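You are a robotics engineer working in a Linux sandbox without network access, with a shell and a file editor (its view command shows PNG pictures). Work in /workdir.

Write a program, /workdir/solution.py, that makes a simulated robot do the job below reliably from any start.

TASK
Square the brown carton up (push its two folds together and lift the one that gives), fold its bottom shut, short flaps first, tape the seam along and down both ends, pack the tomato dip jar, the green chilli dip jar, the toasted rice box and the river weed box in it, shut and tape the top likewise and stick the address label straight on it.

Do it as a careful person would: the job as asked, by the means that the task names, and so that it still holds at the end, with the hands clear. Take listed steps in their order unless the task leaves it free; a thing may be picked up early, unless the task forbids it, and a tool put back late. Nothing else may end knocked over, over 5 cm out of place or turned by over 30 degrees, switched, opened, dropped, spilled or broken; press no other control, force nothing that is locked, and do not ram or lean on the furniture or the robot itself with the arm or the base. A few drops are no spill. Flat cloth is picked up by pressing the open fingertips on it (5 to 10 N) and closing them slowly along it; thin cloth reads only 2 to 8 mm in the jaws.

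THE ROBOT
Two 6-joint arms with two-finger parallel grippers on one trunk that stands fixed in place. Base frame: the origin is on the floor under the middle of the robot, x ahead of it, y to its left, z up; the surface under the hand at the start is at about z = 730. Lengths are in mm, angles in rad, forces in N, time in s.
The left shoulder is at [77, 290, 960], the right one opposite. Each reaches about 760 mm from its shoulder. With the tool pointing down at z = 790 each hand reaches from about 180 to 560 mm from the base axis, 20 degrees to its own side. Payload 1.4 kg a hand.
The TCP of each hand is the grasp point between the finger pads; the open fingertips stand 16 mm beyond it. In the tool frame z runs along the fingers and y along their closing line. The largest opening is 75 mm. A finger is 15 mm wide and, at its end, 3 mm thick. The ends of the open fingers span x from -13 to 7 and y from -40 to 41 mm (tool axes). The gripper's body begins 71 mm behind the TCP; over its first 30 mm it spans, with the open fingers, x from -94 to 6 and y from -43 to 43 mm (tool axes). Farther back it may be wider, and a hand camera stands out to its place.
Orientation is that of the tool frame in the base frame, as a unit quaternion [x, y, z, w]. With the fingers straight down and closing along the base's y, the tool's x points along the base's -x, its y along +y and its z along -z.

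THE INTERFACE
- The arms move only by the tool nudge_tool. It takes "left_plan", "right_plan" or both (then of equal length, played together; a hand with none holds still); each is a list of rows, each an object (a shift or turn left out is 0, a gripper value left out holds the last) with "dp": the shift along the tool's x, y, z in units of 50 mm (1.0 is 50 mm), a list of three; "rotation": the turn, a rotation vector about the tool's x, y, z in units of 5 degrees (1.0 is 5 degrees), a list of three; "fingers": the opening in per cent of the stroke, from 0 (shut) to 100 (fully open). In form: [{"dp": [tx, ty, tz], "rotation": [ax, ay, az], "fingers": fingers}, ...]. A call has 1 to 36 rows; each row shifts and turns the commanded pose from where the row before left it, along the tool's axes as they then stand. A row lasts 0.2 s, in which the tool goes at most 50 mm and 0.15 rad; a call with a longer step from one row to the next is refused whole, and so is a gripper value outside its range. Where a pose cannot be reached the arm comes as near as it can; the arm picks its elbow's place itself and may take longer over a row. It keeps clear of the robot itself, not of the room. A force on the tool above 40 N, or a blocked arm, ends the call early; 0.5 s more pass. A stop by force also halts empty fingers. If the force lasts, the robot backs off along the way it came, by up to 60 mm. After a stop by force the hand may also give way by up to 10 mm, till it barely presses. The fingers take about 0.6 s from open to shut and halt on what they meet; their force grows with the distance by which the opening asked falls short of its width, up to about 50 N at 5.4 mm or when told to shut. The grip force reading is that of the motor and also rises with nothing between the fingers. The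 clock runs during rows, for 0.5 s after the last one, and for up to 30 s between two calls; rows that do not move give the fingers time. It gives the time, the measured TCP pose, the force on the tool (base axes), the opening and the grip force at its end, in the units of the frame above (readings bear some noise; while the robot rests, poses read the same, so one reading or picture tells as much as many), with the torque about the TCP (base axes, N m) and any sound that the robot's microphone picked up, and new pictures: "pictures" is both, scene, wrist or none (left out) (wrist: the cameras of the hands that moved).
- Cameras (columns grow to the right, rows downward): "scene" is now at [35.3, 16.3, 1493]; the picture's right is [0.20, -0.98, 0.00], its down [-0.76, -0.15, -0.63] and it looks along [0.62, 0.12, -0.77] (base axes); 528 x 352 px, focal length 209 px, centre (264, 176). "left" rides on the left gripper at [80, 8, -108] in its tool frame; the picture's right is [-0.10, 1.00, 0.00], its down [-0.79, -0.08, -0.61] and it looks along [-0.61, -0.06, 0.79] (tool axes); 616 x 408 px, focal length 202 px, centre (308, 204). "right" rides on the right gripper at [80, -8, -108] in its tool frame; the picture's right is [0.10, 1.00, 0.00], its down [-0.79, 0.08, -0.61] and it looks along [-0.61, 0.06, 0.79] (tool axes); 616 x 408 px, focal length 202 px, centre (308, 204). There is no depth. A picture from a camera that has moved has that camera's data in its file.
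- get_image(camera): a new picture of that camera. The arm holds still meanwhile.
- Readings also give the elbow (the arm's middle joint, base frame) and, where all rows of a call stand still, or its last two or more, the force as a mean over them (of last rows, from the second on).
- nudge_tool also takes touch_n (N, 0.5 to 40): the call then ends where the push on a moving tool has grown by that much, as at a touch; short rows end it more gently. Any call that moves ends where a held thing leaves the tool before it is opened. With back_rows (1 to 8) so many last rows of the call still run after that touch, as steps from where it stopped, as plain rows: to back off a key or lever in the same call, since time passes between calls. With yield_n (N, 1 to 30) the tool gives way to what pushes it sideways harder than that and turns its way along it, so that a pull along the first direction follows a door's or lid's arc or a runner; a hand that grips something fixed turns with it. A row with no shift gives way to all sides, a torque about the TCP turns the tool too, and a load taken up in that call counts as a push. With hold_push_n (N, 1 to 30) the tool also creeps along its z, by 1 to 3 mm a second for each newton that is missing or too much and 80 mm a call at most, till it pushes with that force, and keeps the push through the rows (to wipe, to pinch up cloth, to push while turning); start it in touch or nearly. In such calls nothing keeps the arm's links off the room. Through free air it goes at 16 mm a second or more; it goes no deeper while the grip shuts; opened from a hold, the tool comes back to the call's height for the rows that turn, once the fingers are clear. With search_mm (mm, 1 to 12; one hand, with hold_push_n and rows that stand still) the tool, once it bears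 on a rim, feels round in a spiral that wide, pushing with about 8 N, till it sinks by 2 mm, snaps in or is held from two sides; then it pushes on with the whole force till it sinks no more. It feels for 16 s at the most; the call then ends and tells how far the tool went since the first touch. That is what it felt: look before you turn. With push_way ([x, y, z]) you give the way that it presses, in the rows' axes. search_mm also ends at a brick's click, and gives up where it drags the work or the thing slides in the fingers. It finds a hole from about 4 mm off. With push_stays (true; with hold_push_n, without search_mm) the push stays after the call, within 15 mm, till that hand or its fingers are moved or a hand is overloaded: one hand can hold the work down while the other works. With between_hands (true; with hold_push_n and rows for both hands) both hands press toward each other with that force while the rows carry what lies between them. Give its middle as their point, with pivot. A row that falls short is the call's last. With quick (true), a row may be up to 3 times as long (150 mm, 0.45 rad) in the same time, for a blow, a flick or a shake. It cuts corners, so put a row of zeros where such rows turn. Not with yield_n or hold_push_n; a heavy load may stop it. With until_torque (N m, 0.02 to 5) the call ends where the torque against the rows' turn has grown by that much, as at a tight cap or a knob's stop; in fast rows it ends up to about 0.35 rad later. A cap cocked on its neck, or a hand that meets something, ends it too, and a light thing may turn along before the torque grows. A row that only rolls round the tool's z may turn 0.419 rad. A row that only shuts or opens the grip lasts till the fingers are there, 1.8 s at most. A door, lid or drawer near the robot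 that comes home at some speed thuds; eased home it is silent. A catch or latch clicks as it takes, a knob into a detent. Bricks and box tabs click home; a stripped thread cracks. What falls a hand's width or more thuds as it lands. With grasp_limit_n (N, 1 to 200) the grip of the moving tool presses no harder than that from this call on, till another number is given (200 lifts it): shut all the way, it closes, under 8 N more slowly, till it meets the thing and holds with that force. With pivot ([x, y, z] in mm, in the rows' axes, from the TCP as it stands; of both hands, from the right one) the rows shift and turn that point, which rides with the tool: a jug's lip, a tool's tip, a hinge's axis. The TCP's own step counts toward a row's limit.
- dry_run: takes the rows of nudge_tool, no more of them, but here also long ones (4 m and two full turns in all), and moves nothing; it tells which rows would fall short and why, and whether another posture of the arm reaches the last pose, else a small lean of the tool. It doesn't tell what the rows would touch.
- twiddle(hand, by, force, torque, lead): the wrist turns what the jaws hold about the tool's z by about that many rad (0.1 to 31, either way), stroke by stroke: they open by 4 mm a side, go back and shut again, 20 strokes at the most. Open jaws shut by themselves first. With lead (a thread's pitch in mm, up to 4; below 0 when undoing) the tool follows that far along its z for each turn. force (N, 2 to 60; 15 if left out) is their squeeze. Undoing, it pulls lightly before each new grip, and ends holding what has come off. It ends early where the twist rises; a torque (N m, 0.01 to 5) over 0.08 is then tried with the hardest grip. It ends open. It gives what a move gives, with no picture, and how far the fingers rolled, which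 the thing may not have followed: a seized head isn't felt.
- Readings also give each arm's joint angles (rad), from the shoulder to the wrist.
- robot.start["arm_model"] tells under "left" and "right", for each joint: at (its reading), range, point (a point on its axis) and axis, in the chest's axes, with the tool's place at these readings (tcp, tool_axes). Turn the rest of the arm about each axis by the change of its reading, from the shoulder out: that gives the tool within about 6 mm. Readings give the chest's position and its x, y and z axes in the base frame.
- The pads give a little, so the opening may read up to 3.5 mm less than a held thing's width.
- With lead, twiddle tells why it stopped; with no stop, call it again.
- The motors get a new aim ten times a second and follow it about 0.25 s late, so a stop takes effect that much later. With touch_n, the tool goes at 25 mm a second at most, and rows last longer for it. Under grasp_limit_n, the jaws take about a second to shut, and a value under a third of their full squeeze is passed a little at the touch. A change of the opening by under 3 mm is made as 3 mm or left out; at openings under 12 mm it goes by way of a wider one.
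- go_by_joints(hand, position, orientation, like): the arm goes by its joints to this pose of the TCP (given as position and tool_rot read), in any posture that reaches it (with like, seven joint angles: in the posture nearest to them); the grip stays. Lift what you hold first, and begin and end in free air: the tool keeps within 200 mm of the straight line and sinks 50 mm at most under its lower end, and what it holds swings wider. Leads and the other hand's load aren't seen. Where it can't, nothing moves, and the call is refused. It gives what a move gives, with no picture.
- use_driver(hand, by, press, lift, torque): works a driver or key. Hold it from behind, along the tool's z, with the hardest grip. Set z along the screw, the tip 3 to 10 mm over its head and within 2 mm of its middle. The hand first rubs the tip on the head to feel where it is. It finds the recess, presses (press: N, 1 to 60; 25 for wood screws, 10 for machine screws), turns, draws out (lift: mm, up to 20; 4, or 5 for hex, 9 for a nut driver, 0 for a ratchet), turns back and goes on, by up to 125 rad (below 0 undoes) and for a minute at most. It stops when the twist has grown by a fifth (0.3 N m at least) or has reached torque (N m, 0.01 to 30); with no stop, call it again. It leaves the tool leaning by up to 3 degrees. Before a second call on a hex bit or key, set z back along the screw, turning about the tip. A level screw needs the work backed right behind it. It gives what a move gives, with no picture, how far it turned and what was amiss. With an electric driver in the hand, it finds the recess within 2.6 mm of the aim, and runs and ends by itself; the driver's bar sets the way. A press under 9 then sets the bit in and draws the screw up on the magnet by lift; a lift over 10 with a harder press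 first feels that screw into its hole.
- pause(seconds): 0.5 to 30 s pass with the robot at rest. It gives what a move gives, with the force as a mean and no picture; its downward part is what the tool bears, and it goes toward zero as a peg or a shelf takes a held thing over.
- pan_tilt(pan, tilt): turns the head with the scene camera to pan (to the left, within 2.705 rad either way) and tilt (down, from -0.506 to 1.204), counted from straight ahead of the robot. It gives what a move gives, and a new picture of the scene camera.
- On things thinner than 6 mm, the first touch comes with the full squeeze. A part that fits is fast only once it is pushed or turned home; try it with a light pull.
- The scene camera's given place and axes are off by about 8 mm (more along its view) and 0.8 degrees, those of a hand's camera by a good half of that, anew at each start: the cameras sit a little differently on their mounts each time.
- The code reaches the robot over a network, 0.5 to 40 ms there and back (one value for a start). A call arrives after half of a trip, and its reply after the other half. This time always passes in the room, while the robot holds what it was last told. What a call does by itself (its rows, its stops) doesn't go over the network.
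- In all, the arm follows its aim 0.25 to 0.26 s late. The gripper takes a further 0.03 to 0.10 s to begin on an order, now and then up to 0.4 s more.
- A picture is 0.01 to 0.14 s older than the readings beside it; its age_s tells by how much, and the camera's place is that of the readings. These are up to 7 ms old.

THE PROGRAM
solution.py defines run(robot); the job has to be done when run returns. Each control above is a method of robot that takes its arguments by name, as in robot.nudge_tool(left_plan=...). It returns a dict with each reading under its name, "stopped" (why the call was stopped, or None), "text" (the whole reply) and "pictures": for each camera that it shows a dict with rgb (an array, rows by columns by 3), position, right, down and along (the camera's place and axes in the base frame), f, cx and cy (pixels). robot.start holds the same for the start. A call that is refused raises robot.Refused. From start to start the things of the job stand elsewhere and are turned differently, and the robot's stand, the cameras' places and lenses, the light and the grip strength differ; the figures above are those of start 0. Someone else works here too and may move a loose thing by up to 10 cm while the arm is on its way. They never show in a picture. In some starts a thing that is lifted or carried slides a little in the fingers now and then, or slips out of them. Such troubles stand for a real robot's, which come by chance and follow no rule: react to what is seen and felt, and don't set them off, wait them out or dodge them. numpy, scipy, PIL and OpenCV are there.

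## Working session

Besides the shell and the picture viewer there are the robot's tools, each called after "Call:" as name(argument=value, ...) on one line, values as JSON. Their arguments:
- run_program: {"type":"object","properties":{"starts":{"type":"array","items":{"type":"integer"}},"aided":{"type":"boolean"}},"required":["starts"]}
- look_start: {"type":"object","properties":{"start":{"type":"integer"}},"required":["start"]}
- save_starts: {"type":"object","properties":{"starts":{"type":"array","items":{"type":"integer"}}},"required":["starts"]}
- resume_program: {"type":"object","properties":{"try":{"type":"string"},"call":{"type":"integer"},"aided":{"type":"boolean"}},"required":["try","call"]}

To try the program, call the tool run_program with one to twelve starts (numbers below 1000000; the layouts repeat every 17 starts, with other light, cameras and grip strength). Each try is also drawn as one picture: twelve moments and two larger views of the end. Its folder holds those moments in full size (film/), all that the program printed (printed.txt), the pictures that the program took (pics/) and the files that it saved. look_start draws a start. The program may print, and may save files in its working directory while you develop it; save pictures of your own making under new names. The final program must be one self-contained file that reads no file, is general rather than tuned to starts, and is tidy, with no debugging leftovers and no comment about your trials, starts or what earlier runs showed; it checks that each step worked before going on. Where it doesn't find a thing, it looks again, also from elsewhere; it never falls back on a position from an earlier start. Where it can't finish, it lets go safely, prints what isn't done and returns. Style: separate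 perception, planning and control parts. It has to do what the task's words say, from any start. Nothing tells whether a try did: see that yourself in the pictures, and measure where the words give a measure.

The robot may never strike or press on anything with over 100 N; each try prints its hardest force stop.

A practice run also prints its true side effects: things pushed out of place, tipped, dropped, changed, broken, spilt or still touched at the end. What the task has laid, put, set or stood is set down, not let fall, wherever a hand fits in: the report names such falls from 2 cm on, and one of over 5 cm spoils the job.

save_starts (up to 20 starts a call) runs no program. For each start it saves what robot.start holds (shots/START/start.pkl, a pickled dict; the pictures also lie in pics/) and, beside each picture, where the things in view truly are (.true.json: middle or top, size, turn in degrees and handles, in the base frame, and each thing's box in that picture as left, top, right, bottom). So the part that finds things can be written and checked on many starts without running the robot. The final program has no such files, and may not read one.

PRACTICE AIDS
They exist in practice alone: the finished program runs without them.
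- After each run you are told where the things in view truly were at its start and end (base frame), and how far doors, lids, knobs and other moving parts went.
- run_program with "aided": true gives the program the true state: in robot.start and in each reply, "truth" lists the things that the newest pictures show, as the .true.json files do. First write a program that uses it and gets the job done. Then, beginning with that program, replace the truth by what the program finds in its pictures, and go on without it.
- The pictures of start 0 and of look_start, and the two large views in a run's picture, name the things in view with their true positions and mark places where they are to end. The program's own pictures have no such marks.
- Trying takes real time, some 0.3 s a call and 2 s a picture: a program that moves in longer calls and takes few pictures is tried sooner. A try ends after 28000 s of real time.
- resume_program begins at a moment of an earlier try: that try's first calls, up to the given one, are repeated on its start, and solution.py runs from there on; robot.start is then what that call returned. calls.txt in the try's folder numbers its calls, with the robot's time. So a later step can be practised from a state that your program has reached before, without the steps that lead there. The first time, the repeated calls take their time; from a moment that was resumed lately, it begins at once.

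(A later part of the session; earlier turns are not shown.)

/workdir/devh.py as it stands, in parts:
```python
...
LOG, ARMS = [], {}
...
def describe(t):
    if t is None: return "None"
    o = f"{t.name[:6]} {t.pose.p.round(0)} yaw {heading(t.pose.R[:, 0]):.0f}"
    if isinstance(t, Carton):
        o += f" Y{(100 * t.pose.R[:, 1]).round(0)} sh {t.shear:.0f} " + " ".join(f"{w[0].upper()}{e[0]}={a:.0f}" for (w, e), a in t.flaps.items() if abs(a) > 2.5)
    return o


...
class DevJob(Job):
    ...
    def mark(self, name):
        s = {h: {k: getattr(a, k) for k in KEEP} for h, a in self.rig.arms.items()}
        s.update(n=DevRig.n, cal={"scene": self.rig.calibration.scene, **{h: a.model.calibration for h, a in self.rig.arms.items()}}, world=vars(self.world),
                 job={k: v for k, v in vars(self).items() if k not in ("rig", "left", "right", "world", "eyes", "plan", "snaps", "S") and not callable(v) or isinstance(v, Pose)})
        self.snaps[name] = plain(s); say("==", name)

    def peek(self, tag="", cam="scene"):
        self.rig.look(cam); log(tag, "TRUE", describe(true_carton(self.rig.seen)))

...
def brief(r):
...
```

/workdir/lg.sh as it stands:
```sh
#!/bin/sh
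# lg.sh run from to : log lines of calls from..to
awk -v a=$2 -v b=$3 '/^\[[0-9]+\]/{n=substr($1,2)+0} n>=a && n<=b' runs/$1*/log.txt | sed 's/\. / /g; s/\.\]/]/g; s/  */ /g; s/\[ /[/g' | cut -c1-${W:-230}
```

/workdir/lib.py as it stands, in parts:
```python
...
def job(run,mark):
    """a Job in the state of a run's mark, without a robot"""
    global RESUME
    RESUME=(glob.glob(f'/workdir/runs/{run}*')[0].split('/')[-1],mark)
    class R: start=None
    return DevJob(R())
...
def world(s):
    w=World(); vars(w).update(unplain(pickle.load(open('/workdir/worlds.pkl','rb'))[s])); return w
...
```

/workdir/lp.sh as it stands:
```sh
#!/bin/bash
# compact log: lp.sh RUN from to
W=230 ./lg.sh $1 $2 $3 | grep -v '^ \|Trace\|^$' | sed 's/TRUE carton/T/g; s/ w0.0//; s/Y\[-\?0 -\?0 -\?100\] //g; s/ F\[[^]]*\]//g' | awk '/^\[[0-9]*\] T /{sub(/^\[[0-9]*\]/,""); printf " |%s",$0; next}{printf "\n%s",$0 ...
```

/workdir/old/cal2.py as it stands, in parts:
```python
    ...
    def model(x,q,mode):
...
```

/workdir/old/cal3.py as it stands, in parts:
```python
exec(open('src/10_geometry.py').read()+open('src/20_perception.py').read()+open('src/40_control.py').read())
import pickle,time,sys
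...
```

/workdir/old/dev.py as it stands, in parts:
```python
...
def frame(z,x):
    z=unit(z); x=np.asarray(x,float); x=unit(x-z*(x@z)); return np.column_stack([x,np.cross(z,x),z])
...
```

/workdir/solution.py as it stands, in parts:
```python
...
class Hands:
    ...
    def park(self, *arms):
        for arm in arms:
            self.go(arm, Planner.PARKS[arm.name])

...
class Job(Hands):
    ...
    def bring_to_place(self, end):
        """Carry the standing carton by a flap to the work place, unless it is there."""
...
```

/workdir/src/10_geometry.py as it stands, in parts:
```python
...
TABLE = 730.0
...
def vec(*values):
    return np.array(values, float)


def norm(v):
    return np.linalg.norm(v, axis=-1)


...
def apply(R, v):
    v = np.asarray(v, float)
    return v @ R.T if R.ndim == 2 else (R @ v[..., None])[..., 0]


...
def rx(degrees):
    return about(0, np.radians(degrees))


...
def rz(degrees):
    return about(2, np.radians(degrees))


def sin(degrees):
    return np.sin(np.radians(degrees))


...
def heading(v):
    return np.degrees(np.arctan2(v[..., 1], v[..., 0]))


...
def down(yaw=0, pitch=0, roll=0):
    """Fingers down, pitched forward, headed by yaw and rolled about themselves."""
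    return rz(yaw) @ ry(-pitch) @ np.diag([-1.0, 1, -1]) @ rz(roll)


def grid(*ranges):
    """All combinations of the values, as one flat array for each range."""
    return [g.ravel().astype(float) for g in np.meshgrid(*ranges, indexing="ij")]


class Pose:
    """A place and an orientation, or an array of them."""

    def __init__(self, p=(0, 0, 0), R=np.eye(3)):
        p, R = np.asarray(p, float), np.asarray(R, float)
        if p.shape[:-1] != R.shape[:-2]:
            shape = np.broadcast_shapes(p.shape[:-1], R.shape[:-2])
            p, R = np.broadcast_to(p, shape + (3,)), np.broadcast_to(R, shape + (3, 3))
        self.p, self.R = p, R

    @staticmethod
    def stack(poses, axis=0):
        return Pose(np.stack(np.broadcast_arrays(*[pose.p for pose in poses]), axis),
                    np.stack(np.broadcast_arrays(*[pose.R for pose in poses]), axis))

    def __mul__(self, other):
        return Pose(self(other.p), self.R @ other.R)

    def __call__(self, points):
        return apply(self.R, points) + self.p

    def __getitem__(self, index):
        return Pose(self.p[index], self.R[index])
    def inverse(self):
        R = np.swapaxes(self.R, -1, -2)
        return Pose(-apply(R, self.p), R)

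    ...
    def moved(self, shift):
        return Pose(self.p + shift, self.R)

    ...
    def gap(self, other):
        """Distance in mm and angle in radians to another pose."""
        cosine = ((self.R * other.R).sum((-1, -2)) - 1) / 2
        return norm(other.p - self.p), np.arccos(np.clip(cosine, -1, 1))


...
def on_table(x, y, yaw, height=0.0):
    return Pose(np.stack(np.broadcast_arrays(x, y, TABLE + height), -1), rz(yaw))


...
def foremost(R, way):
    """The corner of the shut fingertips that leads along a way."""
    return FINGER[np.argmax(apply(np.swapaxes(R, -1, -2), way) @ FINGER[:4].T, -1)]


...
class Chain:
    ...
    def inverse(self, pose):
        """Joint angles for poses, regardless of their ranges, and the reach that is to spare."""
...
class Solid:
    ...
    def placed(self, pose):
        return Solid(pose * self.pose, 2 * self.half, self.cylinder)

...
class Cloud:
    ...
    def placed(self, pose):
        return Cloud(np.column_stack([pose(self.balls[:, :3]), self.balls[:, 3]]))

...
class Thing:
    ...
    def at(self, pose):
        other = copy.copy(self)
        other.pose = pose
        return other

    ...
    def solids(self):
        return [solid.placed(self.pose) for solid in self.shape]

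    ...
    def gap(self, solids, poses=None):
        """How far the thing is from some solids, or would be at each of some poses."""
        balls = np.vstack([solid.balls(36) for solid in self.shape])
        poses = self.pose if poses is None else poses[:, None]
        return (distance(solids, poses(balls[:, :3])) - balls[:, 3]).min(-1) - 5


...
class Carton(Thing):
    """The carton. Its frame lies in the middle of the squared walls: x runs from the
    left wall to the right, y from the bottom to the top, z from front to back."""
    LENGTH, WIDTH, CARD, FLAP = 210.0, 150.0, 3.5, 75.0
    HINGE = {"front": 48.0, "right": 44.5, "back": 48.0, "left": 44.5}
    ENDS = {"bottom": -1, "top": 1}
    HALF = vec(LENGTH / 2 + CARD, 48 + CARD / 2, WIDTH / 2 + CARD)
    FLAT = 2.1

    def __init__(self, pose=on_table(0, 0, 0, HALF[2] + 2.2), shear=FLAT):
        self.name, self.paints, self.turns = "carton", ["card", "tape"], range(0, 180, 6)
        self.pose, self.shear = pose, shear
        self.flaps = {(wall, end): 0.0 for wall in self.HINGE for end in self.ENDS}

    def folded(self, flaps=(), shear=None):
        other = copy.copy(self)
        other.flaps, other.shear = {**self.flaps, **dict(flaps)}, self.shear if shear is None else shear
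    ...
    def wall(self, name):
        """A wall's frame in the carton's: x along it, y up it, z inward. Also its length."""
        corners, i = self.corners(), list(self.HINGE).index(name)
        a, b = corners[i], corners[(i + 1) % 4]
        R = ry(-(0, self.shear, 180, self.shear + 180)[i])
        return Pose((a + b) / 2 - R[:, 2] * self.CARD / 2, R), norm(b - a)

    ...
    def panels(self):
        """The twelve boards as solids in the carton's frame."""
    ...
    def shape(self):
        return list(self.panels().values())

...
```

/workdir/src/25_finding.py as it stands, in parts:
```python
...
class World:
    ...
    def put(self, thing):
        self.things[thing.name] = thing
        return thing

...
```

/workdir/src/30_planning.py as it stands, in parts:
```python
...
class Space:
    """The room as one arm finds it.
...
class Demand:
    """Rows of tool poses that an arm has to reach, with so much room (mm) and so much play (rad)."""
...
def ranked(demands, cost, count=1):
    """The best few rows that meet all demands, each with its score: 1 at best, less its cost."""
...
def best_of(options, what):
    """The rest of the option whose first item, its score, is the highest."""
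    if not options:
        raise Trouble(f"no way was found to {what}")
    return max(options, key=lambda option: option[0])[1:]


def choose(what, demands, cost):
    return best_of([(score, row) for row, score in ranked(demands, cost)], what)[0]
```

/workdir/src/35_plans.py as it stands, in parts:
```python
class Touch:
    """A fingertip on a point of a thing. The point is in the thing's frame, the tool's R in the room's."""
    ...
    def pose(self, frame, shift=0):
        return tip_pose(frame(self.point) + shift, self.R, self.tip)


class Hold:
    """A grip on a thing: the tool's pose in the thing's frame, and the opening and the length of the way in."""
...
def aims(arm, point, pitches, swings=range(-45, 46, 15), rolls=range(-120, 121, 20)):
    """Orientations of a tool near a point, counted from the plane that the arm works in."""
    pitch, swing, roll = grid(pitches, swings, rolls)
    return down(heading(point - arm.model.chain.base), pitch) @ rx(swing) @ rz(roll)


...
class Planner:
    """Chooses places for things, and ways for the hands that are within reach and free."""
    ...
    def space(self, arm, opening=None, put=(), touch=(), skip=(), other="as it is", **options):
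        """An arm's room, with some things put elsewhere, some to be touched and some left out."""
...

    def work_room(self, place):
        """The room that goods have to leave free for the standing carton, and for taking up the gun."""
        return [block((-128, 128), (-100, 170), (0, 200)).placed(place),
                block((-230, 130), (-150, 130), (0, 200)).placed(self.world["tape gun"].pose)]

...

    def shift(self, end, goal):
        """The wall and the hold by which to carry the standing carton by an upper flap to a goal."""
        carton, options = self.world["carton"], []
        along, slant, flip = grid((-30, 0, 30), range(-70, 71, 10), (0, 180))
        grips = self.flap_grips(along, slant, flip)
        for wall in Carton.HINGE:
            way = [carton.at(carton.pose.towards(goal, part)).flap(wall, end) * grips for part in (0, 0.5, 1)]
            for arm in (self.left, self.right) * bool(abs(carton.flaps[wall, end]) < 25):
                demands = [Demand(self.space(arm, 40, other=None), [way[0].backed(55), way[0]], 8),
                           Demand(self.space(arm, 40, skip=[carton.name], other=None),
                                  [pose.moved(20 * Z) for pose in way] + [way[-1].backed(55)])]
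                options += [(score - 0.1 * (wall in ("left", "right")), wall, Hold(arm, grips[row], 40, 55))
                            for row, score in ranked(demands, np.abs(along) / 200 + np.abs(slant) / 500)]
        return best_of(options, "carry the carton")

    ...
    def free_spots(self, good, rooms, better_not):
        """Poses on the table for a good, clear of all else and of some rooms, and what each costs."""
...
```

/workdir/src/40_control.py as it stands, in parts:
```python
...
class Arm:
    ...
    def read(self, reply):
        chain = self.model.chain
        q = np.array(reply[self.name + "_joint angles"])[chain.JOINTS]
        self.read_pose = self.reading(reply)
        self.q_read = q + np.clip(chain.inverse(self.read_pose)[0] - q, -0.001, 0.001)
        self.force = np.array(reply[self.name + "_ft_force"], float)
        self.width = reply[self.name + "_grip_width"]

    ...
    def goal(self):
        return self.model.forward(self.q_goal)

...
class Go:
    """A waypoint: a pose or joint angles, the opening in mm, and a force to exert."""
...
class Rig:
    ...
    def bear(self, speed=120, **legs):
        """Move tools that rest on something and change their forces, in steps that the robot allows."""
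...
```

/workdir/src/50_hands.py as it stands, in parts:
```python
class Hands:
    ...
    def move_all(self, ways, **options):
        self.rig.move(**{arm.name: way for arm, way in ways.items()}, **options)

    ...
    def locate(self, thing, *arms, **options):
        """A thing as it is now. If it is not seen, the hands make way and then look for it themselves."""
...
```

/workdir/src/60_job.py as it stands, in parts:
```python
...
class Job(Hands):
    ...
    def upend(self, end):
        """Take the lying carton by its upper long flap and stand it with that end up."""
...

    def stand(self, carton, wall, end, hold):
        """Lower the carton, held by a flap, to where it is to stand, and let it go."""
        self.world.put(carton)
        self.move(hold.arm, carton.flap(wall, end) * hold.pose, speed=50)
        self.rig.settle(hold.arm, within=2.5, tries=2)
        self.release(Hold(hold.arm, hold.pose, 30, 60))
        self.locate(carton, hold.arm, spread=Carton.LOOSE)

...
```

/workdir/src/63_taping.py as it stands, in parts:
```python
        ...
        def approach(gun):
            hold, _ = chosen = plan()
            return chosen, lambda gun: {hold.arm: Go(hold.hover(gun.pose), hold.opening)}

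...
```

```bash
cd /workdir
python - <<'E'
s=open('src/35_plans.py').read()
new='''    PINCH, PINCH_AT = 5.0, vec(0, -21, -38)
    TIPPING = ((0, 0, 0), (20, 5, 0), (39, 10, 0), (50, 0, 10), (50, 25, 0), (58, 55, 0), (66, 80, 0), (78, 95, 0), (90, 100, -3))

    def tipping(self, carton):
        """The poses through which the upturned carton goes from standing to lying on its far wall.

        It turns between two fingertips: first by its weight, as it is lifted, and then on its far edge, as it is lowered.
        A step is its angle, the fingertips' way from the robot, and its height over the table."""
        angle, away, height = vec(*self.TIPPING).T
        R, place = carton.pose.R @ rx(-angle), self.place_of(carton)
        depth = apply(R, self.PINCH_AT - (0, 123.5, Carton.HALF[2]))[:, 2]
        axis = carton.pose(self.PINCH_AT) * (1, 1, 0) + np.outer(away, place.R[:, 1]) + np.outer(TABLE + depth + height, Z)
        return Pose(axis, R) * Pose(-self.PINCH_AT)

    def pinch(self):
        """A fingertip of each hand on an end wall of the upturned carton."""
        carton, touches = self.world["carton"], {}
        frames = self.tipping(carton)
        for arm, side in ((self.right, 1), (self.left, -1)):
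            point, way = self.PINCH_AT + side * Carton.HALF[0] * X, -side * carton.pose.R[:, 0]
            R = aims(arm, carton.pose(point), range(0, 81, 8), range(-48, 49, 8), range(-120, 121, 10))
            R = R[apply(np.swapaxes(R, 1, 2), way)[:, 0] > 0.08]
            touch = Touch(point, R, foremost(R, way))
            demands = [Demand(self.space(arm, 0, touch=[carton.at(frames[i])], other=None),
                              [touch.pose(frames[i], -back * way) for back in backs], 8, 0.2)
                       for i, backs in ((0, (35, 0)), (2, (0,)), (3, (0,)), (6, (0,)), (-1, (0, 35)))]
            leading = [arm.model.leading(touch.pose(frames[i]), self.PINCH * way, touch.tip) for i in (0, 3, -1)]
            demands.append(Demand(Space(arm.model, 0, []), leading, 5, 0.08))
            row = choose("pinch the carton", demands, leading[0].gap(touch.pose(frames[0]))[0] / 200 - R[:, :, 2] @ way / 3)
            touches[arm] = Touch(point, R[row], touch.tip[row])
        return touches

    def shift(self, end, goal):'''
s=s.replace('    def shift(self, end, goal):',new)
s=s.replace('''    def work_room(self, place):''','''    @staticmethod
    def place_of(carton):
        return on_table(*carton.pose.p[:2], heading(carton.pose.R[:, 0]))

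    def work_room(self, place):''')
open('src/35_plans.py','w').write(s)
s=open('src/37_taping.py').read()
s=s.replace('''    @staticmethod
    def place_of(carton):
        return on_table(*carton.pose.p[:2], heading(carton.pose.R[:, 0]))

''','')
open('src/37_taping.py','w').write(s)
s=open('src/60_job.py').read()
new='''    def tip_over(self):
        """Lay the upturned carton on its far wall, between a fingertip of each hand."""
        def legs(frame, gap=0, force=0, lift=0):
            ways = {arm: -np.sign(touch.point[0]) * frame.R[:, 0] for arm, touch in touches.items()}
            return {arm: Go(touch.pose(frame, -gap * ways[arm]), 0, force * ways[arm] + lift * Z, touch.tip)
                    for arm, touch in touches.items()}

        def plan(carton):
            touches.update(self.plan.pinch())
            return None, lambda carton: legs(carton.pose, 30)

        touches, force = {}, Planner.PINCH
        carton, _ = self.approach("carton", plan, spread=Carton.LOOSE)
        frames = self.plan.tipping(carton)
        self.move_all(legs(carton.pose), speed=50)
        self.bear(legs(carton.pose, 0, force))
        for i in range(1, len(frames.p)):
            self.move_all(legs(frames[i], 0, force, Carton.WEIGHT / 2 * (1 < i < 5)), speed=40, rest=4 * (i == 3))
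        self.bear(legs(frames[-1]))
        self.move_all(legs(frames[-1], 35), speed=80)
        self.locate(self.world.put(carton.at(frames[-1].moved(3 * Z))), spread=Carton.LOOSE)

    def stand(self, carton, wall, end, hold):'''
s=s.replace('    def stand(self, carton, wall, end, hold):',new)
open('src/60_job.py','w').write(s)
s=open('src/10_geometry.py').read()
s=s.replace("    FLAT = 2.1\n","    FLAT, WEIGHT = 2.1, 1.0\n")
open('src/10_geometry.py','w').write(s)
E
cat > t.py <<'E'
from lib import *
j=job('097','laid'); P=j.plan; c=j.carton
F=P.tipping(c)
for i in range(9): print(describe(c.at(F[i])), F[i](P.PINCH_AT).round(0))
t=P.pinch(); print(LOG[-1])
for a,tc in t.items():
    way=-np.sign(tc.point[0])*c.pose.R[:,0]; print(a.name, tc.R.T@way*100, tc.tip, a.model.leading(tc.pose(F[0]),5*way,tc.tip).gap(tc.pose(F[0])))
j.world.put(c.at(F[-1].moved(3*Z))); r=P.upend('top',j.place); print(LOG[-1], brief(j.place))
E
python t.py
```

```text
carton [ 501. -154.  855.] yaw -52 Y[  -1.   -1. -100.] sh 90 Fb=90 Ft=3 Rb=90 Bb=90 Lb=90 [ 471. -178.  876.]
carton [ 497. -157.  873.] yaw -52 Y[-28. -22. -94.] sh 90 Fb=90 Ft=3 Rb=90 Bb=90 Lb=90 [ 475. -175.  906.]
carton [ 492. -162.  875.] yaw -52 Y[-50. -40. -77.] sh 90 Fb=90 Ft=3 Rb=90 Bb=90 Lb=90 [ 479. -172.  916.]
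carton [ 477. -173.  879.] yaw -52 Y[-61. -48. -63.] sh 90 Fb=90 Ft=3 Rb=90 Bb=90 Lb=90 [ 471. -178.  922.]
carton [ 497. -158.  869.] yaw -52 Y[-61. -48. -63.] sh 90 Fb=90 Ft=3 Rb=90 Bb=90 Lb=90 [ 491. -162.  912.]
carton [ 516. -143.  861.] yaw -52 Y[-67. -53. -52.] sh 90 Fb=90 Ft=3 Rb=90 Bb=90 Lb=90 [ 515. -144.  905.]
carton [ 531. -131.  851.] yaw -52 Y[-72. -57. -39.] sh 90 Fb=90 Ft=3 Rb=90 Bb=90 Lb=90 [ 534. -128.  894.]
carton [ 536. -127.  831.] yaw -52 Y[-77. -61. -19.] sh 90 Fb=90 Ft=3 Rb=90 Bb=90 Lb=90 [ 546. -119.  872.]
carton [ 533. -129.  804.] yaw -52 Y[-79. -62.   1.] sh 90 Fb=90 Ft=3 Rb=90 Bb=90 Lb=90 [ 550. -116.  842.]
[463] plan pinch 0.1s Touch([108.5 -21.  -38. ] z[ 21.  76. -61.] x[15. 59. 79.]) Touch([-108.5  -21.   -38. ] z[ 44. -71. -55.] x[-65. -68.  36.])
right [ 37.2 -80.3  46.6] [ 6.5 -3.  16. ] (np.float64(22.74690081629969), np.float64(0.08195923116115544))
left [ 13.1 -54.7  82.7] [ 6.5 -3.  16. ] (np.float64(27.873456398391802), np.float64(0.09210145799574622))
[463] plan upend 0.6s front Hold(left <[ 0. 53.  0.] x[-64. -77.   0.] z[ 77. -64.   0.]> 70) -12.0 <[ 490. -160.  780.] x[ 62. -79.   0.] z[-79. -62.   0.]> <[ 490. -160.  730.] x[ 62. -79.   0.] z[  0.   0. 100.]>
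```

```bash
cd /workdir && cat > x.py <<'E'
RESUME=('097_start*','laid')
def main(j):
    L,R=j.left,j.right; P=j.plan
    ma=j.move_all
    def spy(*a,**k):
        ma(*a,**k)
        if k.get('speed')==40: j.peek('tip')
    j.move_all=spy
    j.tip_over(); j.mark('tipped'); j.move_all=ma
    j.upend('top'); j.mark('upright')
    j.bring_to_place('top'); j.park(L,R); j.peek(); j.mark('placed')
E
cat src/*.py devh.py x.py > solution.py; python -c "import ast;ast.parse(open('solution.py').read())"
```

```text
(no output)
```

Call:
resume_program(try="097_start5", call=463, aided=true)

```text
start 5: the program ran to its end; ended at 601 s after 56 calls; force stops 0; side effects: none; picture: runs/098_start5/film.png
truly, at the start (base frame, mm): brown carton middle [442.0, -131.0, 732.0], turned -83.0 degrees; tomato dip jar middle [474.0, 133.0, 763.0], turned -75.0 degrees; brown carton inside top [400.0, -136.0, 808.0], turned -83.0 degrees; green chilli dip jar middle [381.0, 132.0, 763.0], turned -157.0 degrees; toasted rice box middle [627.0, 25.0, 750.0], turned 73.0 degrees; river weed box middle [582.0, 121.0, 747.0], turned -123.0 degrees; address label middle [736.0, 132.0, 805.0], turned -97.0 degrees; brown carton left bottom flap middle [356.0, -112.0, 738.0], turned to 0.0 degrees (shut 90.0, open 0.0); brown carton front bottom flap middle [356.0, -142.0, 732.0], turned to 0.0 degrees (shut 90.0, open 0.0); brown carton left wall middle [438.0, -101.0, 738.0], turned to 2.0 degrees (shut 90.0, open 0.0); brown carton back bottom flap middle [376.0, -291.0, 741.0], turned to 0.0 degrees (shut 90.0, open 0.0); black die middle [516.0, 440.0, 742.0], turned -90.0 degrees; brass die middle [516.0, 360.0, 742.0], turned -90.0 degrees; brown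 carton back wall middle [461.0, -280.0, 741.0], turned to 178.0 degrees (shut 90.0, open 0.0); brown carton left top flap middle [520.0, -91.0, 738.0], turned to 0.0 degrees (shut 90.0, open 0.0); brown carton front top flap middle [528.0, -120.0, 732.0], turned to 0.0 degrees (shut 90.0, open 0.0)
truly, at the end (base frame, mm): brown carton middle [553.0, -112.0, 780.0], turned -52.0 degrees; tomato dip jar middle [464.0, 170.0, 763.0], turned -75.0 degrees; brown carton inside top [493.0, -159.0, 738.0], turned -52.0 degrees; green chilli dip jar middle [381.0, 132.0, 763.0], turned -157.0 degrees; toasted rice box middle [627.0, 25.0, 750.0], turned 73.0 degrees; river weed box middle [582.0, 121.0, 747.0], turned -123.0 degrees; address label middle [736.0, 132.0, 805.0], turned -97.0 degrees; black die middle [516.0, 440.0, 742.0], turned -90.0 degrees; brass die middle [516.0, 360.0, 742.0], turned -90.0 degrees; copper die middle [516.0, 280.0, 742.0], turned -90.0 degrees
truly, parts that move: brown carton left bottom flap turns from 90 (shut) to 0 (open) degrees: 0 at the start, 0 to 90 on the way, 89.9 at the end; brown carton front bottom flap turns from 90 (shut) to 0 (open) degrees: 0 at the start, 0 to 90.3 on the way, 90.2 at the end; brown carton left wall turns from 90 (shut) to 0 (open) degrees: 2 at the start, 2 to 89.9 on the way, 89.9 at the end; brown carton back bottom flap turns from 90 (shut) to 0 (open) degrees: 0 at the start, 0 to 90.3 on the way, 90.1 at the end; brown carton back wall turns from 90 (shut) to 0 (open) degrees: 178 at the start, 90.1 to 178 on the way, 90.1 at the end; brown carton left top flap turns from 90 (shut) to 0 (open) degrees: 0 at the start, 0 to 0 on the way, 0 at the end; brown carton front top flap turns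 from 90 (shut) to 0 (open) degrees: 0 at the start, -7.4 to 1.2 on the way, 0.4 at the end; brown carton right wall turns from 90 (shut) to 0 (open) degrees: 89.9 at the start, 89.9 to 89.9 on the way, 89.9 at the end
[496] == tipped
[517] == upright
[519] == placed
calls 519
```

```bash
cd /workdir && ./lp.sh 098 463 519 | cut -c1-220
```

```text
[463] plan tipping 0.0s <[[501 -154 855]
[463] plan pinch 0.1s Touch([108.5 -21 -38 ] z[21 76 -61] x[15 59 79]) Touch([-108.5 -21 -38 ] z[44 -71 -55] x[-65 -68 36])
[464] R [562 -294 870] lag[-3 3 -1]
[466] L [387 -62 868] lag[1 -2 1]
[469] find ['right', 'left'] carton [507 -163 853] yaw -52 sh 90 Fb=89 Rb=90 Bb=89 Lb=90 | moved [6 -9 1] | T [512 -162 854] yaw -52 sh 90 Fb=90 Rb=90 Bb=90 Lb=90
[470] L [392 -72 870] lag[2 -1 1] R [564 -300 871] lag[1 -0 -2] w0.0
[471] L [395 -74 871] lag[-1 0 -1] R [565 -300 868] lag[0 -0 1] w0.0
[472] L [395 -74 872] lag[-1 0 -1] R [566 -300 869] lag[-1 0 0] w0.0
[473] L [395 -74 871] lag[-1 0 -1]
[473] plan tipping 0.0s <[[507 -163 854]
[474] L [413 -96 870] lag[-1 -1 -0] R [547 -279 866] lag[-1 2 3] w0.0
[475] L [416 -96 872] lag[-3 -1 -2] p[2 -2 -0] R [545 -275 866] lag[2 -2 3] p[-2 2 0] w0.0
[476] L [415 -96 870] lag[-2 -1 0] p[3 -4 -0] R [545 -275 866] lag[2 -2 3] p[-3 4 0] w0.0
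[477] L [416 -94 894] lag[1 0 7] p[3 -4 -0] R [548 -272 892] lag[3 -1 8] p[-3 4 0] w0.0
[478] tip T [507 -164 870] yaw -51 Y[-20 -17 -96] sh 90 Fb=90 Rb=90 Bb=90 Lb=90
[479] L [420 -93 909] lag[0 2 2] p[3 -4 0] R [553 -270 906] lag[1 -0 5] p[-3 4 1] w0.0
[480] tip T [506 -167 876] yaw -50 Y[-39 -32 -86] sh 90 Fb=90 Rb=90 Bb=90 Lb=90
[481] L [415 -97 916] lag[-2 0 2] p[3 -4 0] R [548 -275 912] lag[-1 -2 5] p[-3 4 1] w0.0
[482] tip T [492 -181 872] yaw -51 Y[-59 -51 -63] sh 90 Fb=90 Rb=90 Bb=90 Lb=90
[483] L [434 -83 912] lag[-1 2 -4] p[3 -4 0] R [566 -261 909] lag[-0 0 -2] p[-3 4 1] w0.0
[484] tip T [508 -169 868] yaw -51 Y[-62 -53 -58] sh 90 Fb=90 Rb=90 Bb=90 Lb=90
[485] L [456 -63 901] lag[-0 0 0] p[3 -4 -0] R [588 -242 899] lag[2 -0 0] p[-3 4 0] w0.0
[486] tip T [524 -155 858] yaw -51 Y[-69 -58 -44] sh 90 Fb=90 Rb=90 Bb=90 Lb=90
[487] L [476 -47 890] lag[-1 -0 1] p[3 -4 -0] R [607 -227 888] lag[3 0 2] p[-3 4 0] w0.0
[488] tip T [539 -142 848] yaw -51 Y[-73 -60 -33] sh 90 Fb=90 Rb=90 Bb=90 Lb=90
[489] L [487 -37 869] lag[0 -1 1] p[3 -4 -0] R [618 -218 865] lag[3 -0 3] p[-3 4 0] w0.0
[490] tip T [544 -137 828] yaw -51 Y[-76 -63 -16] sh 90 Fb=90 Rb=90 Bb=90 Lb=90
[491] L [492 -36 842] lag[-1 1 -3] p[3 -4 -0] R [624 -215 839] lag[1 0 -2] p[-3 4 0] w0.0
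[492] tip T [545 -136 809] yaw -52 Y[-79 -61 -0] sh 90 Fb=90 Rb=90 Bb=90 Lb=90
[493] L [493 -36 843] lag[-2 1 -4] p[2 -2 -0] R [625 -215 837] lag[0 0 1] p[-2 2 0] w0.0
[494] L [493 -35 842] lag[-2 -0 -3] R [626 -217 837] lag[-1 2 0] w0.0
[495] L [470 -9 834] lag[-0 2 5] R [649 -242 841] lag[-2 -1 -3] w0.0
[496] find [] carton [542 -138 807] yaw -52 Y[-79 -61 -1] sh 91 Fb=86 Ft=-3 Rb=90 Bb=86 Lb=90 | moved [3 -0 -1] | T [545 -136 809] yaw -52 Y[-79 -61 -0] sh 90 Fb=90 Rb=90 Bb=90 Lb=90
[496] == tipped
[496] plan stopovers 0.0s <[490 -160 730] x[62 -79 0] z[0 0 100]> <[490 -180 730] x[62 -79 0] z[0 0 100]> <[490 -140 730] x[62 -79 0] z[0 0 100]> <[530 -140 730] x[62 -79 0] z[0 0 100]> <[530 -180 730] x[62 -79 0] z[0 0 
[496] plan stopovers 0.0s <[490 -160 730] x[62 -79 0] z[0 0 100]> <[490 -180 730] x[62 -79 0] z[0 0 100]> <[490 -140 730] x[62 -79 0] z[0 0 100]> <[530 -140 730] x[62 -79 0] z[0 0 100]> <[530 -180 730] x[62 -79 0] z[0 0 
[496] plan upend 0.6s front Hold(left <[0 53 0] x[-64 -77 0] z[77 -64 0]> 70) -12.0 <[490 -160 780] x[62 -79 0] z[-79 -62 0]>
[497] R [135 -568 990] lag[-3 3 -6]
[499] L [423 -193 890] lag[1 1 1] w70.0
[502] find ['left'] carton [538 -139 807] yaw -52 Y[-79 -62 1] sh 90 Fb=85 Rb=90 Bb=80 Lb=90 | moved [-4 -1 -0] | T [545 -136 809] yaw -53 Y[-79 -61 0] sh 90 Fb=90 Rb=90 Bb=90
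[503] L [423 -192 884] lag[0 -2 6] w70.0
[504] L [424 -194 889] lag[-1 -1 1] w70.0
[505] L [423 -195 892] lag[-0 1 -1] w70.0
[506] L [423 -195 891] lag[-0 1 -0] w70.0
[507] L [473 -208 889] lag[3 2 -7] w70.0
[508] L [474 -206 898] lag[3 1 3] w29.8
[509] L [474 -207 899] lag[3 1 2] w2.8
[510] L [553 -123 896] lag[5 0 -1] w2.6
[511] L [556 -122 878] lag[2 -1 -7] w2.6
[512] L [556 -122 879] lag[2 -0 -8] w2.6
[513] L [557 -123 877] lag[1 0 -6] w2.6
[514] L [561 -126 877] lag[-3 3 -7] w29.6
[515] L [528 -88 908] lag[1 2 1] w29.6
[517] find ['left'] carton [488 -159 779] yaw -52 Y[1 -0 100] sh 90 Fb=77 Rb=90 Bb=77 Lb=90 | moved [-2 1 -0] | T [493 -159 780] yaw -52 sh 90 Fb=90 Rb=90 Bb=90
[517] == upright
[518] L [238 432 986] lag[-3 -0 -1] w29.6
[519] TRUE None
[519] == placed
```

```bash
cd /workdir && cat fake.py cnt.sh; grep -n "class World" -A45 src/25_finding.py
```

```text
"""kinematic stand-in with stub eyes: fake.py [starts] [v]; catches errors and unreachable poses before a real run"""
import pickle,os,numpy as np,sys,io,contextlib,time
os.makedirs('/tmp/fk',exist_ok=True); os.chdir('/tmp/fk')
src=compile(open('/workdir/solution.py').read(),'solution.py','exec')
def one(S):
    g={}; exec(src,g); Pose,Rot=g['Pose'],g['Rotation']; S=g['START']=g['START'] if S is None else S
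    class F:
        class Refused(Exception): pass
        def __init__(s):
            s.start=pickle.load(open(f'/workdir/shots/{S%17}/start.pkl','rb')); s.r=dict(s.start,stopped=None,text='',truth=None)
        def rep(s):
            r=dict(s.r)
            for h,a in g['ARMS'].items():
                q=s.q.setdefault(h,a.q_command); c=s.c.setdefault(h,a.command); q=q-s.lead.get(h,0)
                P=a.model.chain.forward(q); r[h+'_position']=P.p; r[h+'_tool_rot']=Rot.from_matrix(P.R).as_quat(); r[h+'_joint angles']=np.insert(q,2,0); r[h+'_grip_width']=s.w.setdefault(h,a.width)
            return r
        q,c,w,lead={},{},{},{}
        def nudge_tool(s,**k):
            s.rep(); fr=sys._getframe(); names=[]
            while fr: names.append(fr.f_code.co_name); ends=fr.f_locals['ends'] if fr.f_code.co_name=='play' and 'ends' in fr.f_locals else locals().get('ends'); fr=fr.f_back
            for h,a in g['ARMS'].items():
                for row in k.get(h+'_plan',[]):
                    s.c[h]=s.c[h]*Pose(np.array(row['dp'])*50,g['exp_rot'](np.radians(np.array(row['rotation'])*5))); s.q[h]=a.model.chain.inverse(s.c[h])[0]
                    if 'fingers' in row: s.w[h]=row['fingers']*.75 or (21.8 if 'take_gun' in names else 45 if 'pick' in names else 2.7 if 'grip_card' in names else s.w[h]*(a.holds is not None))
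                if a in ends: s.lead[h]=(ends[a][3]+a.carrying(ends[a][2]))/1.13
            return s.rep()
        def go_by_joints(s,hand,position,orientation,like):
            s.rep(); a=g['ARMS'][hand]; s.c[hand]=Pose(position,Rot.from_quat(orientation).as_matrix()); s.q[hand]=a.model.chain.inverse(s.c[hand])[0]; return s.rep()
        def __getattr__(s,n): return lambda **k: s.rep()
    def find(self,thing,*a,**k): return self.world.put(thing)
    def survey(j):
        W=pickle.load(open('/workdir/worlds.pkl','rb')); vars(j.world).update(g['unplain'](W[S%17 if S%17 in W else 5])); j.park(j.left,j.right)
        j.place=j.plan.work_place()
    g['Eyes'].find=find; g['Eyes'].check_grip=lambda *a:None; g['Job'].survey=survey; g['FAKE']=True
    if 'fake_patches' in g: g['fake_patches']()
    o=io.StringIO(); t=time.time()
    with contextlib.redirect_stdout(o): g['run'](F())
    L=o.getvalue().strip().split('\n'); os.replace('log.txt',f'/tmp/fk/log{S}.txt'); os.replace('snaps.pkl',f'/tmp/fk/snaps{S}.pkl')
    print(S,f'{time.time()-t:.0f}s',*(L if 'v' in sys.argv else [l for l in L if '!!' in l] or ['ok',L[-1]]))
for S in [int(a) for a in sys.argv[1:] if a.isdigit()] or (range(17) if 'all' in sys.argv else [None]): one(S)
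for s in $(seq 0 16); do echo -n "$s: d$(grep -c 'plan carton_drag' /tmp/fk/log$s.txt) m$(($(grep -c 'plan move_away .*Hold' /tmp/fk/log$s.txt)/2)) p$(grep -c 'plan pull' /tmp/fk/log$s.txt) s$(grep -c 'plan shift' /tmp/fk/log$s.txt); "; done; echo
112:class World:
113-    """What is known of the room: the table, and the things by their names."""
114-    TOP = Thing("table", [block((100, 1600), (-1200, 1200), (-200, 0))])
115-
116-    def __init__(self):
117-        self.table, self.things = None, {"table": self.TOP}
118-
119-    def __getitem__(self, name):
120-        return self.things[name]
121-
122-    def put(self, thing):
123-        self.things[thing.name] = thing
124-        return thing
125-
126-    def set_table(self, table):
127-        self.table = table
128-        self.put(Thing("surroundings", table.solids()).at(Pose()))
129-
130-    def solids(self, *without):
131-        return [solid for name, thing in self.things.items() if name not in without for solid in thing.solids()]
132-
133-    def goods(self):
134-        """The goods that are still on the table."""
135-        return [self.things[good.name] for good in GOODS if good.name in self.things]
```

```bash
cd /workdir && cat > src/38_packing.py <<'E'


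class PackingPlanner(TapingPlanner):
    """Plans how the right hand puts the goods into the carton. They keep to the left, out of the right flap's sweep.

    A slot is: a place on the carton's floor, and how much farther to the right the good is lowered."""
    SLOTS = {"tomato dip jar": (-77, 40, 9), "green chilli dip jar": (-77, -40, 9),
             "toasted rice box": (-4, 35, 7), "river weed box": (-7, -35, 10)}
    HEIGHTS = (195, 140, 95, 50, 8)

    def way_in(self, good, goal):
        """A good's poses from over the carton down to its goal, which is in the frame of the carton's floor."""
        floor = self.world["carton"].floor()
        return [floor * goal.moved(vec(self.SLOTS[good.name][2], 0, height)) for height in self.HEIGHTS] + [floor * goal]

    def packing_holds(self, good):
        """Grips that fit into the carton, in all of a good's like turns, with the good's goals and their costs.

        The hand tilts to lift its camera over the left flap, and leans away from the long wall."""
        carton, (x, y, _), (half_width, _, half_height) = self.world["carton"], self.SLOTS[good.name], good.shape[0].half
        jar = isinstance(good, Jar)
        tilt, along, lean, yaw = grid((10, 14, 18, 22), (0,) if jar else (-24, -18, -12), (0, 5, 10, 14),
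                                      range(-30, 31, 10) if jar else (0,))
        grips = Pose(np.column_stack([0 * along, along, 0 * along + 2 * half_height - 4]), down(90, -tilt))
        goals = Pose(np.column_stack([0 * lean + x, 0 * lean + y, half_width * sin(lean)]), rx(np.sign(y) * lean) @ rz(yaw - 90))
        space = self.space(self.right, 2 * half_width + 6, skip=[carton.name, good.name], other=None)
        space.solids += [panel.placed(carton.pose) for (_, end), panel in carton.panels().items() if end != "bottom"]
        space.solids += [solid.placed(carton.floor()) for packed in self.world.packed for solid in packed.solids()]
        demand = Demand(space, [pose * grips for pose in self.way_in(good, goals)], 12, 0.2)
        found = ranked([demand], lean / 80 - along / 150, 200)
        kinds = {(tilt[row], along[row]): (row, -score) for row, score in found[::-1]}
        rows, costs = np.array(list(kinds.values())).reshape(-1, 2).T
        kind, turn = grid(range(len(rows)), range(0, 360, 15 if jar else 180))
        rows, turns = rows[kind.astype(int)].astype(int), Pose(np.zeros((len(turn), 3)), rz(turn))
        return turns * grips[rows], goals[rows] * turns.inverse(), costs[kind.astype(int)]

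    def packing(self, good):
        """The hold and the goal for a good, or None if it cannot be taken in that way where it is."""
        grips, goals, costs = self.packing_holds(good)
        options = [(score - opening / 600 * (opening < 75), Hold(self.right, grips[row], opening, 70), goals[row])
                   for opening in (75, 2 * good.shape[0].half[0] + 14)
                   for row, score in ranked([self.pick_demand(good, self.right, good.pose * grips, opening)], costs)]
        return best_of(options, "") if options else None

    def staging_spots(self, good):
        """Free poses on the table from which the right hand can pack a good, and what each costs."""
        grips, _, costs = self.packing_holds(good)
        spots, spot_costs = self.free_spots(good, self.work_room(self.place_of(self.world["carton"]))[1:], ())
        near = np.nonzero(norm((spots.p - self.right.model.chain.base)[:, :2]) < 510)[0]
        places, merits = np.unique(spots.p[near], axis=0, return_inverse=True)[1], np.full(len(spot_costs), -np.inf)
        best = np.nonzero(costs < costs.min(initial=0) + 0.15)[0]
        for place in range(len(set(places))):
            ...
E
grep -n "def grid" -A4 src/10_geometry.py; grep -n "^class Pose" -A62 src/10_geometry.py; grep -n "def down" -A4 src/10_geometry.py
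```

```text
101:def grid(*ranges):
102-    """All combinations of the values, as one flat array for each range."""
103-    return [g.ravel().astype(float) for g in np.meshgrid(*ranges, indexing="ij")]
104-
105-
106:class Pose:
107-    """A place and an orientation, or an array of them."""
108-
109-    def __init__(self, p=(0, 0, 0), R=np.eye(3)):
110-        p, R = np.asarray(p, float), np.asarray(R, float)
111-        if p.shape[:-1] != R.shape[:-2]:
112-            shape = np.broadcast_shapes(p.shape[:-1], R.shape[:-2])
113-            p, R = np.broadcast_to(p, shape + (3,)), np.broadcast_to(R, shape + (3, 3))
114-        self.p, self.R = p, R
115-
116-    @staticmethod
117-    def stack(poses, axis=0):
118-        return Pose(np.stack(np.broadcast_arrays(*[pose.p for pose in poses]), axis),
119-                    np.stack(np.broadcast_arrays(*[pose.R for pose in poses]), axis))
120-
121-    def __mul__(self, other):
122-        return Pose(self(other.p), self.R @ other.R)
123-
124-    def __call__(self, points):
125-        return apply(self.R, points) + self.p
126-
127-    def __getitem__(self, index):
128-        return Pose(self.p[index], self.R[index])
129-
130-    def inverse(self):
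131-        R = np.swapaxes(self.R, -1, -2)
132-        return Pose(-apply(R, self.p), R)
133-
134-    def local(self, points):
135-        return apply(np.swapaxes(self.R, -1, -2), points - self.p)
136-
137-    def moved(self, shift):
138-        return Pose(self.p + shift, self.R)
139-
140-    def backed(self, distance):
141-        """Drawn back along its own z."""
142-        return self.moved(-distance * self.R[..., 2])
143-
144-    def turned(self, R, centre):
145-        return Pose(centre + apply(R, self.p - centre), R @ self.R)
146-
147-    def towards(self, other, part):
148-        part = np.asarray(part, float)[..., None]
149-        return Pose(self.p + (other.p - self.p) * part,
150-                    self.R @ exp_rot(log_rot(self.R.T @ other.R) * part))
151-
152-    def gap(self, other):
153-        """Distance in mm and angle in radians to another pose."""
154-        cosine = ((self.R * other.R).sum((-1, -2)) - 1) / 2
155-        return norm(other.p - self.p), np.arccos(np.clip(cosine, -1, 1))
156-
157-
158-def twist(before, after):
159-    """The shift and the turn, in base axes, from one pose to another."""
160-    return np.concatenate([after.p - before.p, log_rot(after.R @ before.R.T)])
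161-
162-
163-def twisted(pose, change):
164-    return Pose(pose.p + change[:3], exp_rot(change[3:6]) @ pose.R)
165-
166-
167-def on_table(x, y, yaw, height=0.0):
168-    return Pose(np.stack(np.broadcast_arrays(x, y, TABLE + height), -1), rz(yaw))
96:def down(yaw=0, pitch=0, roll=0):
97-    """Fingers down, pitched forward, headed by yaw and rolled about themselves."""
98-    return rz(yaw) @ ry(-pitch) @ np.diag([-1.0, 1, -1]) @ rz(roll)
99-
100-
```

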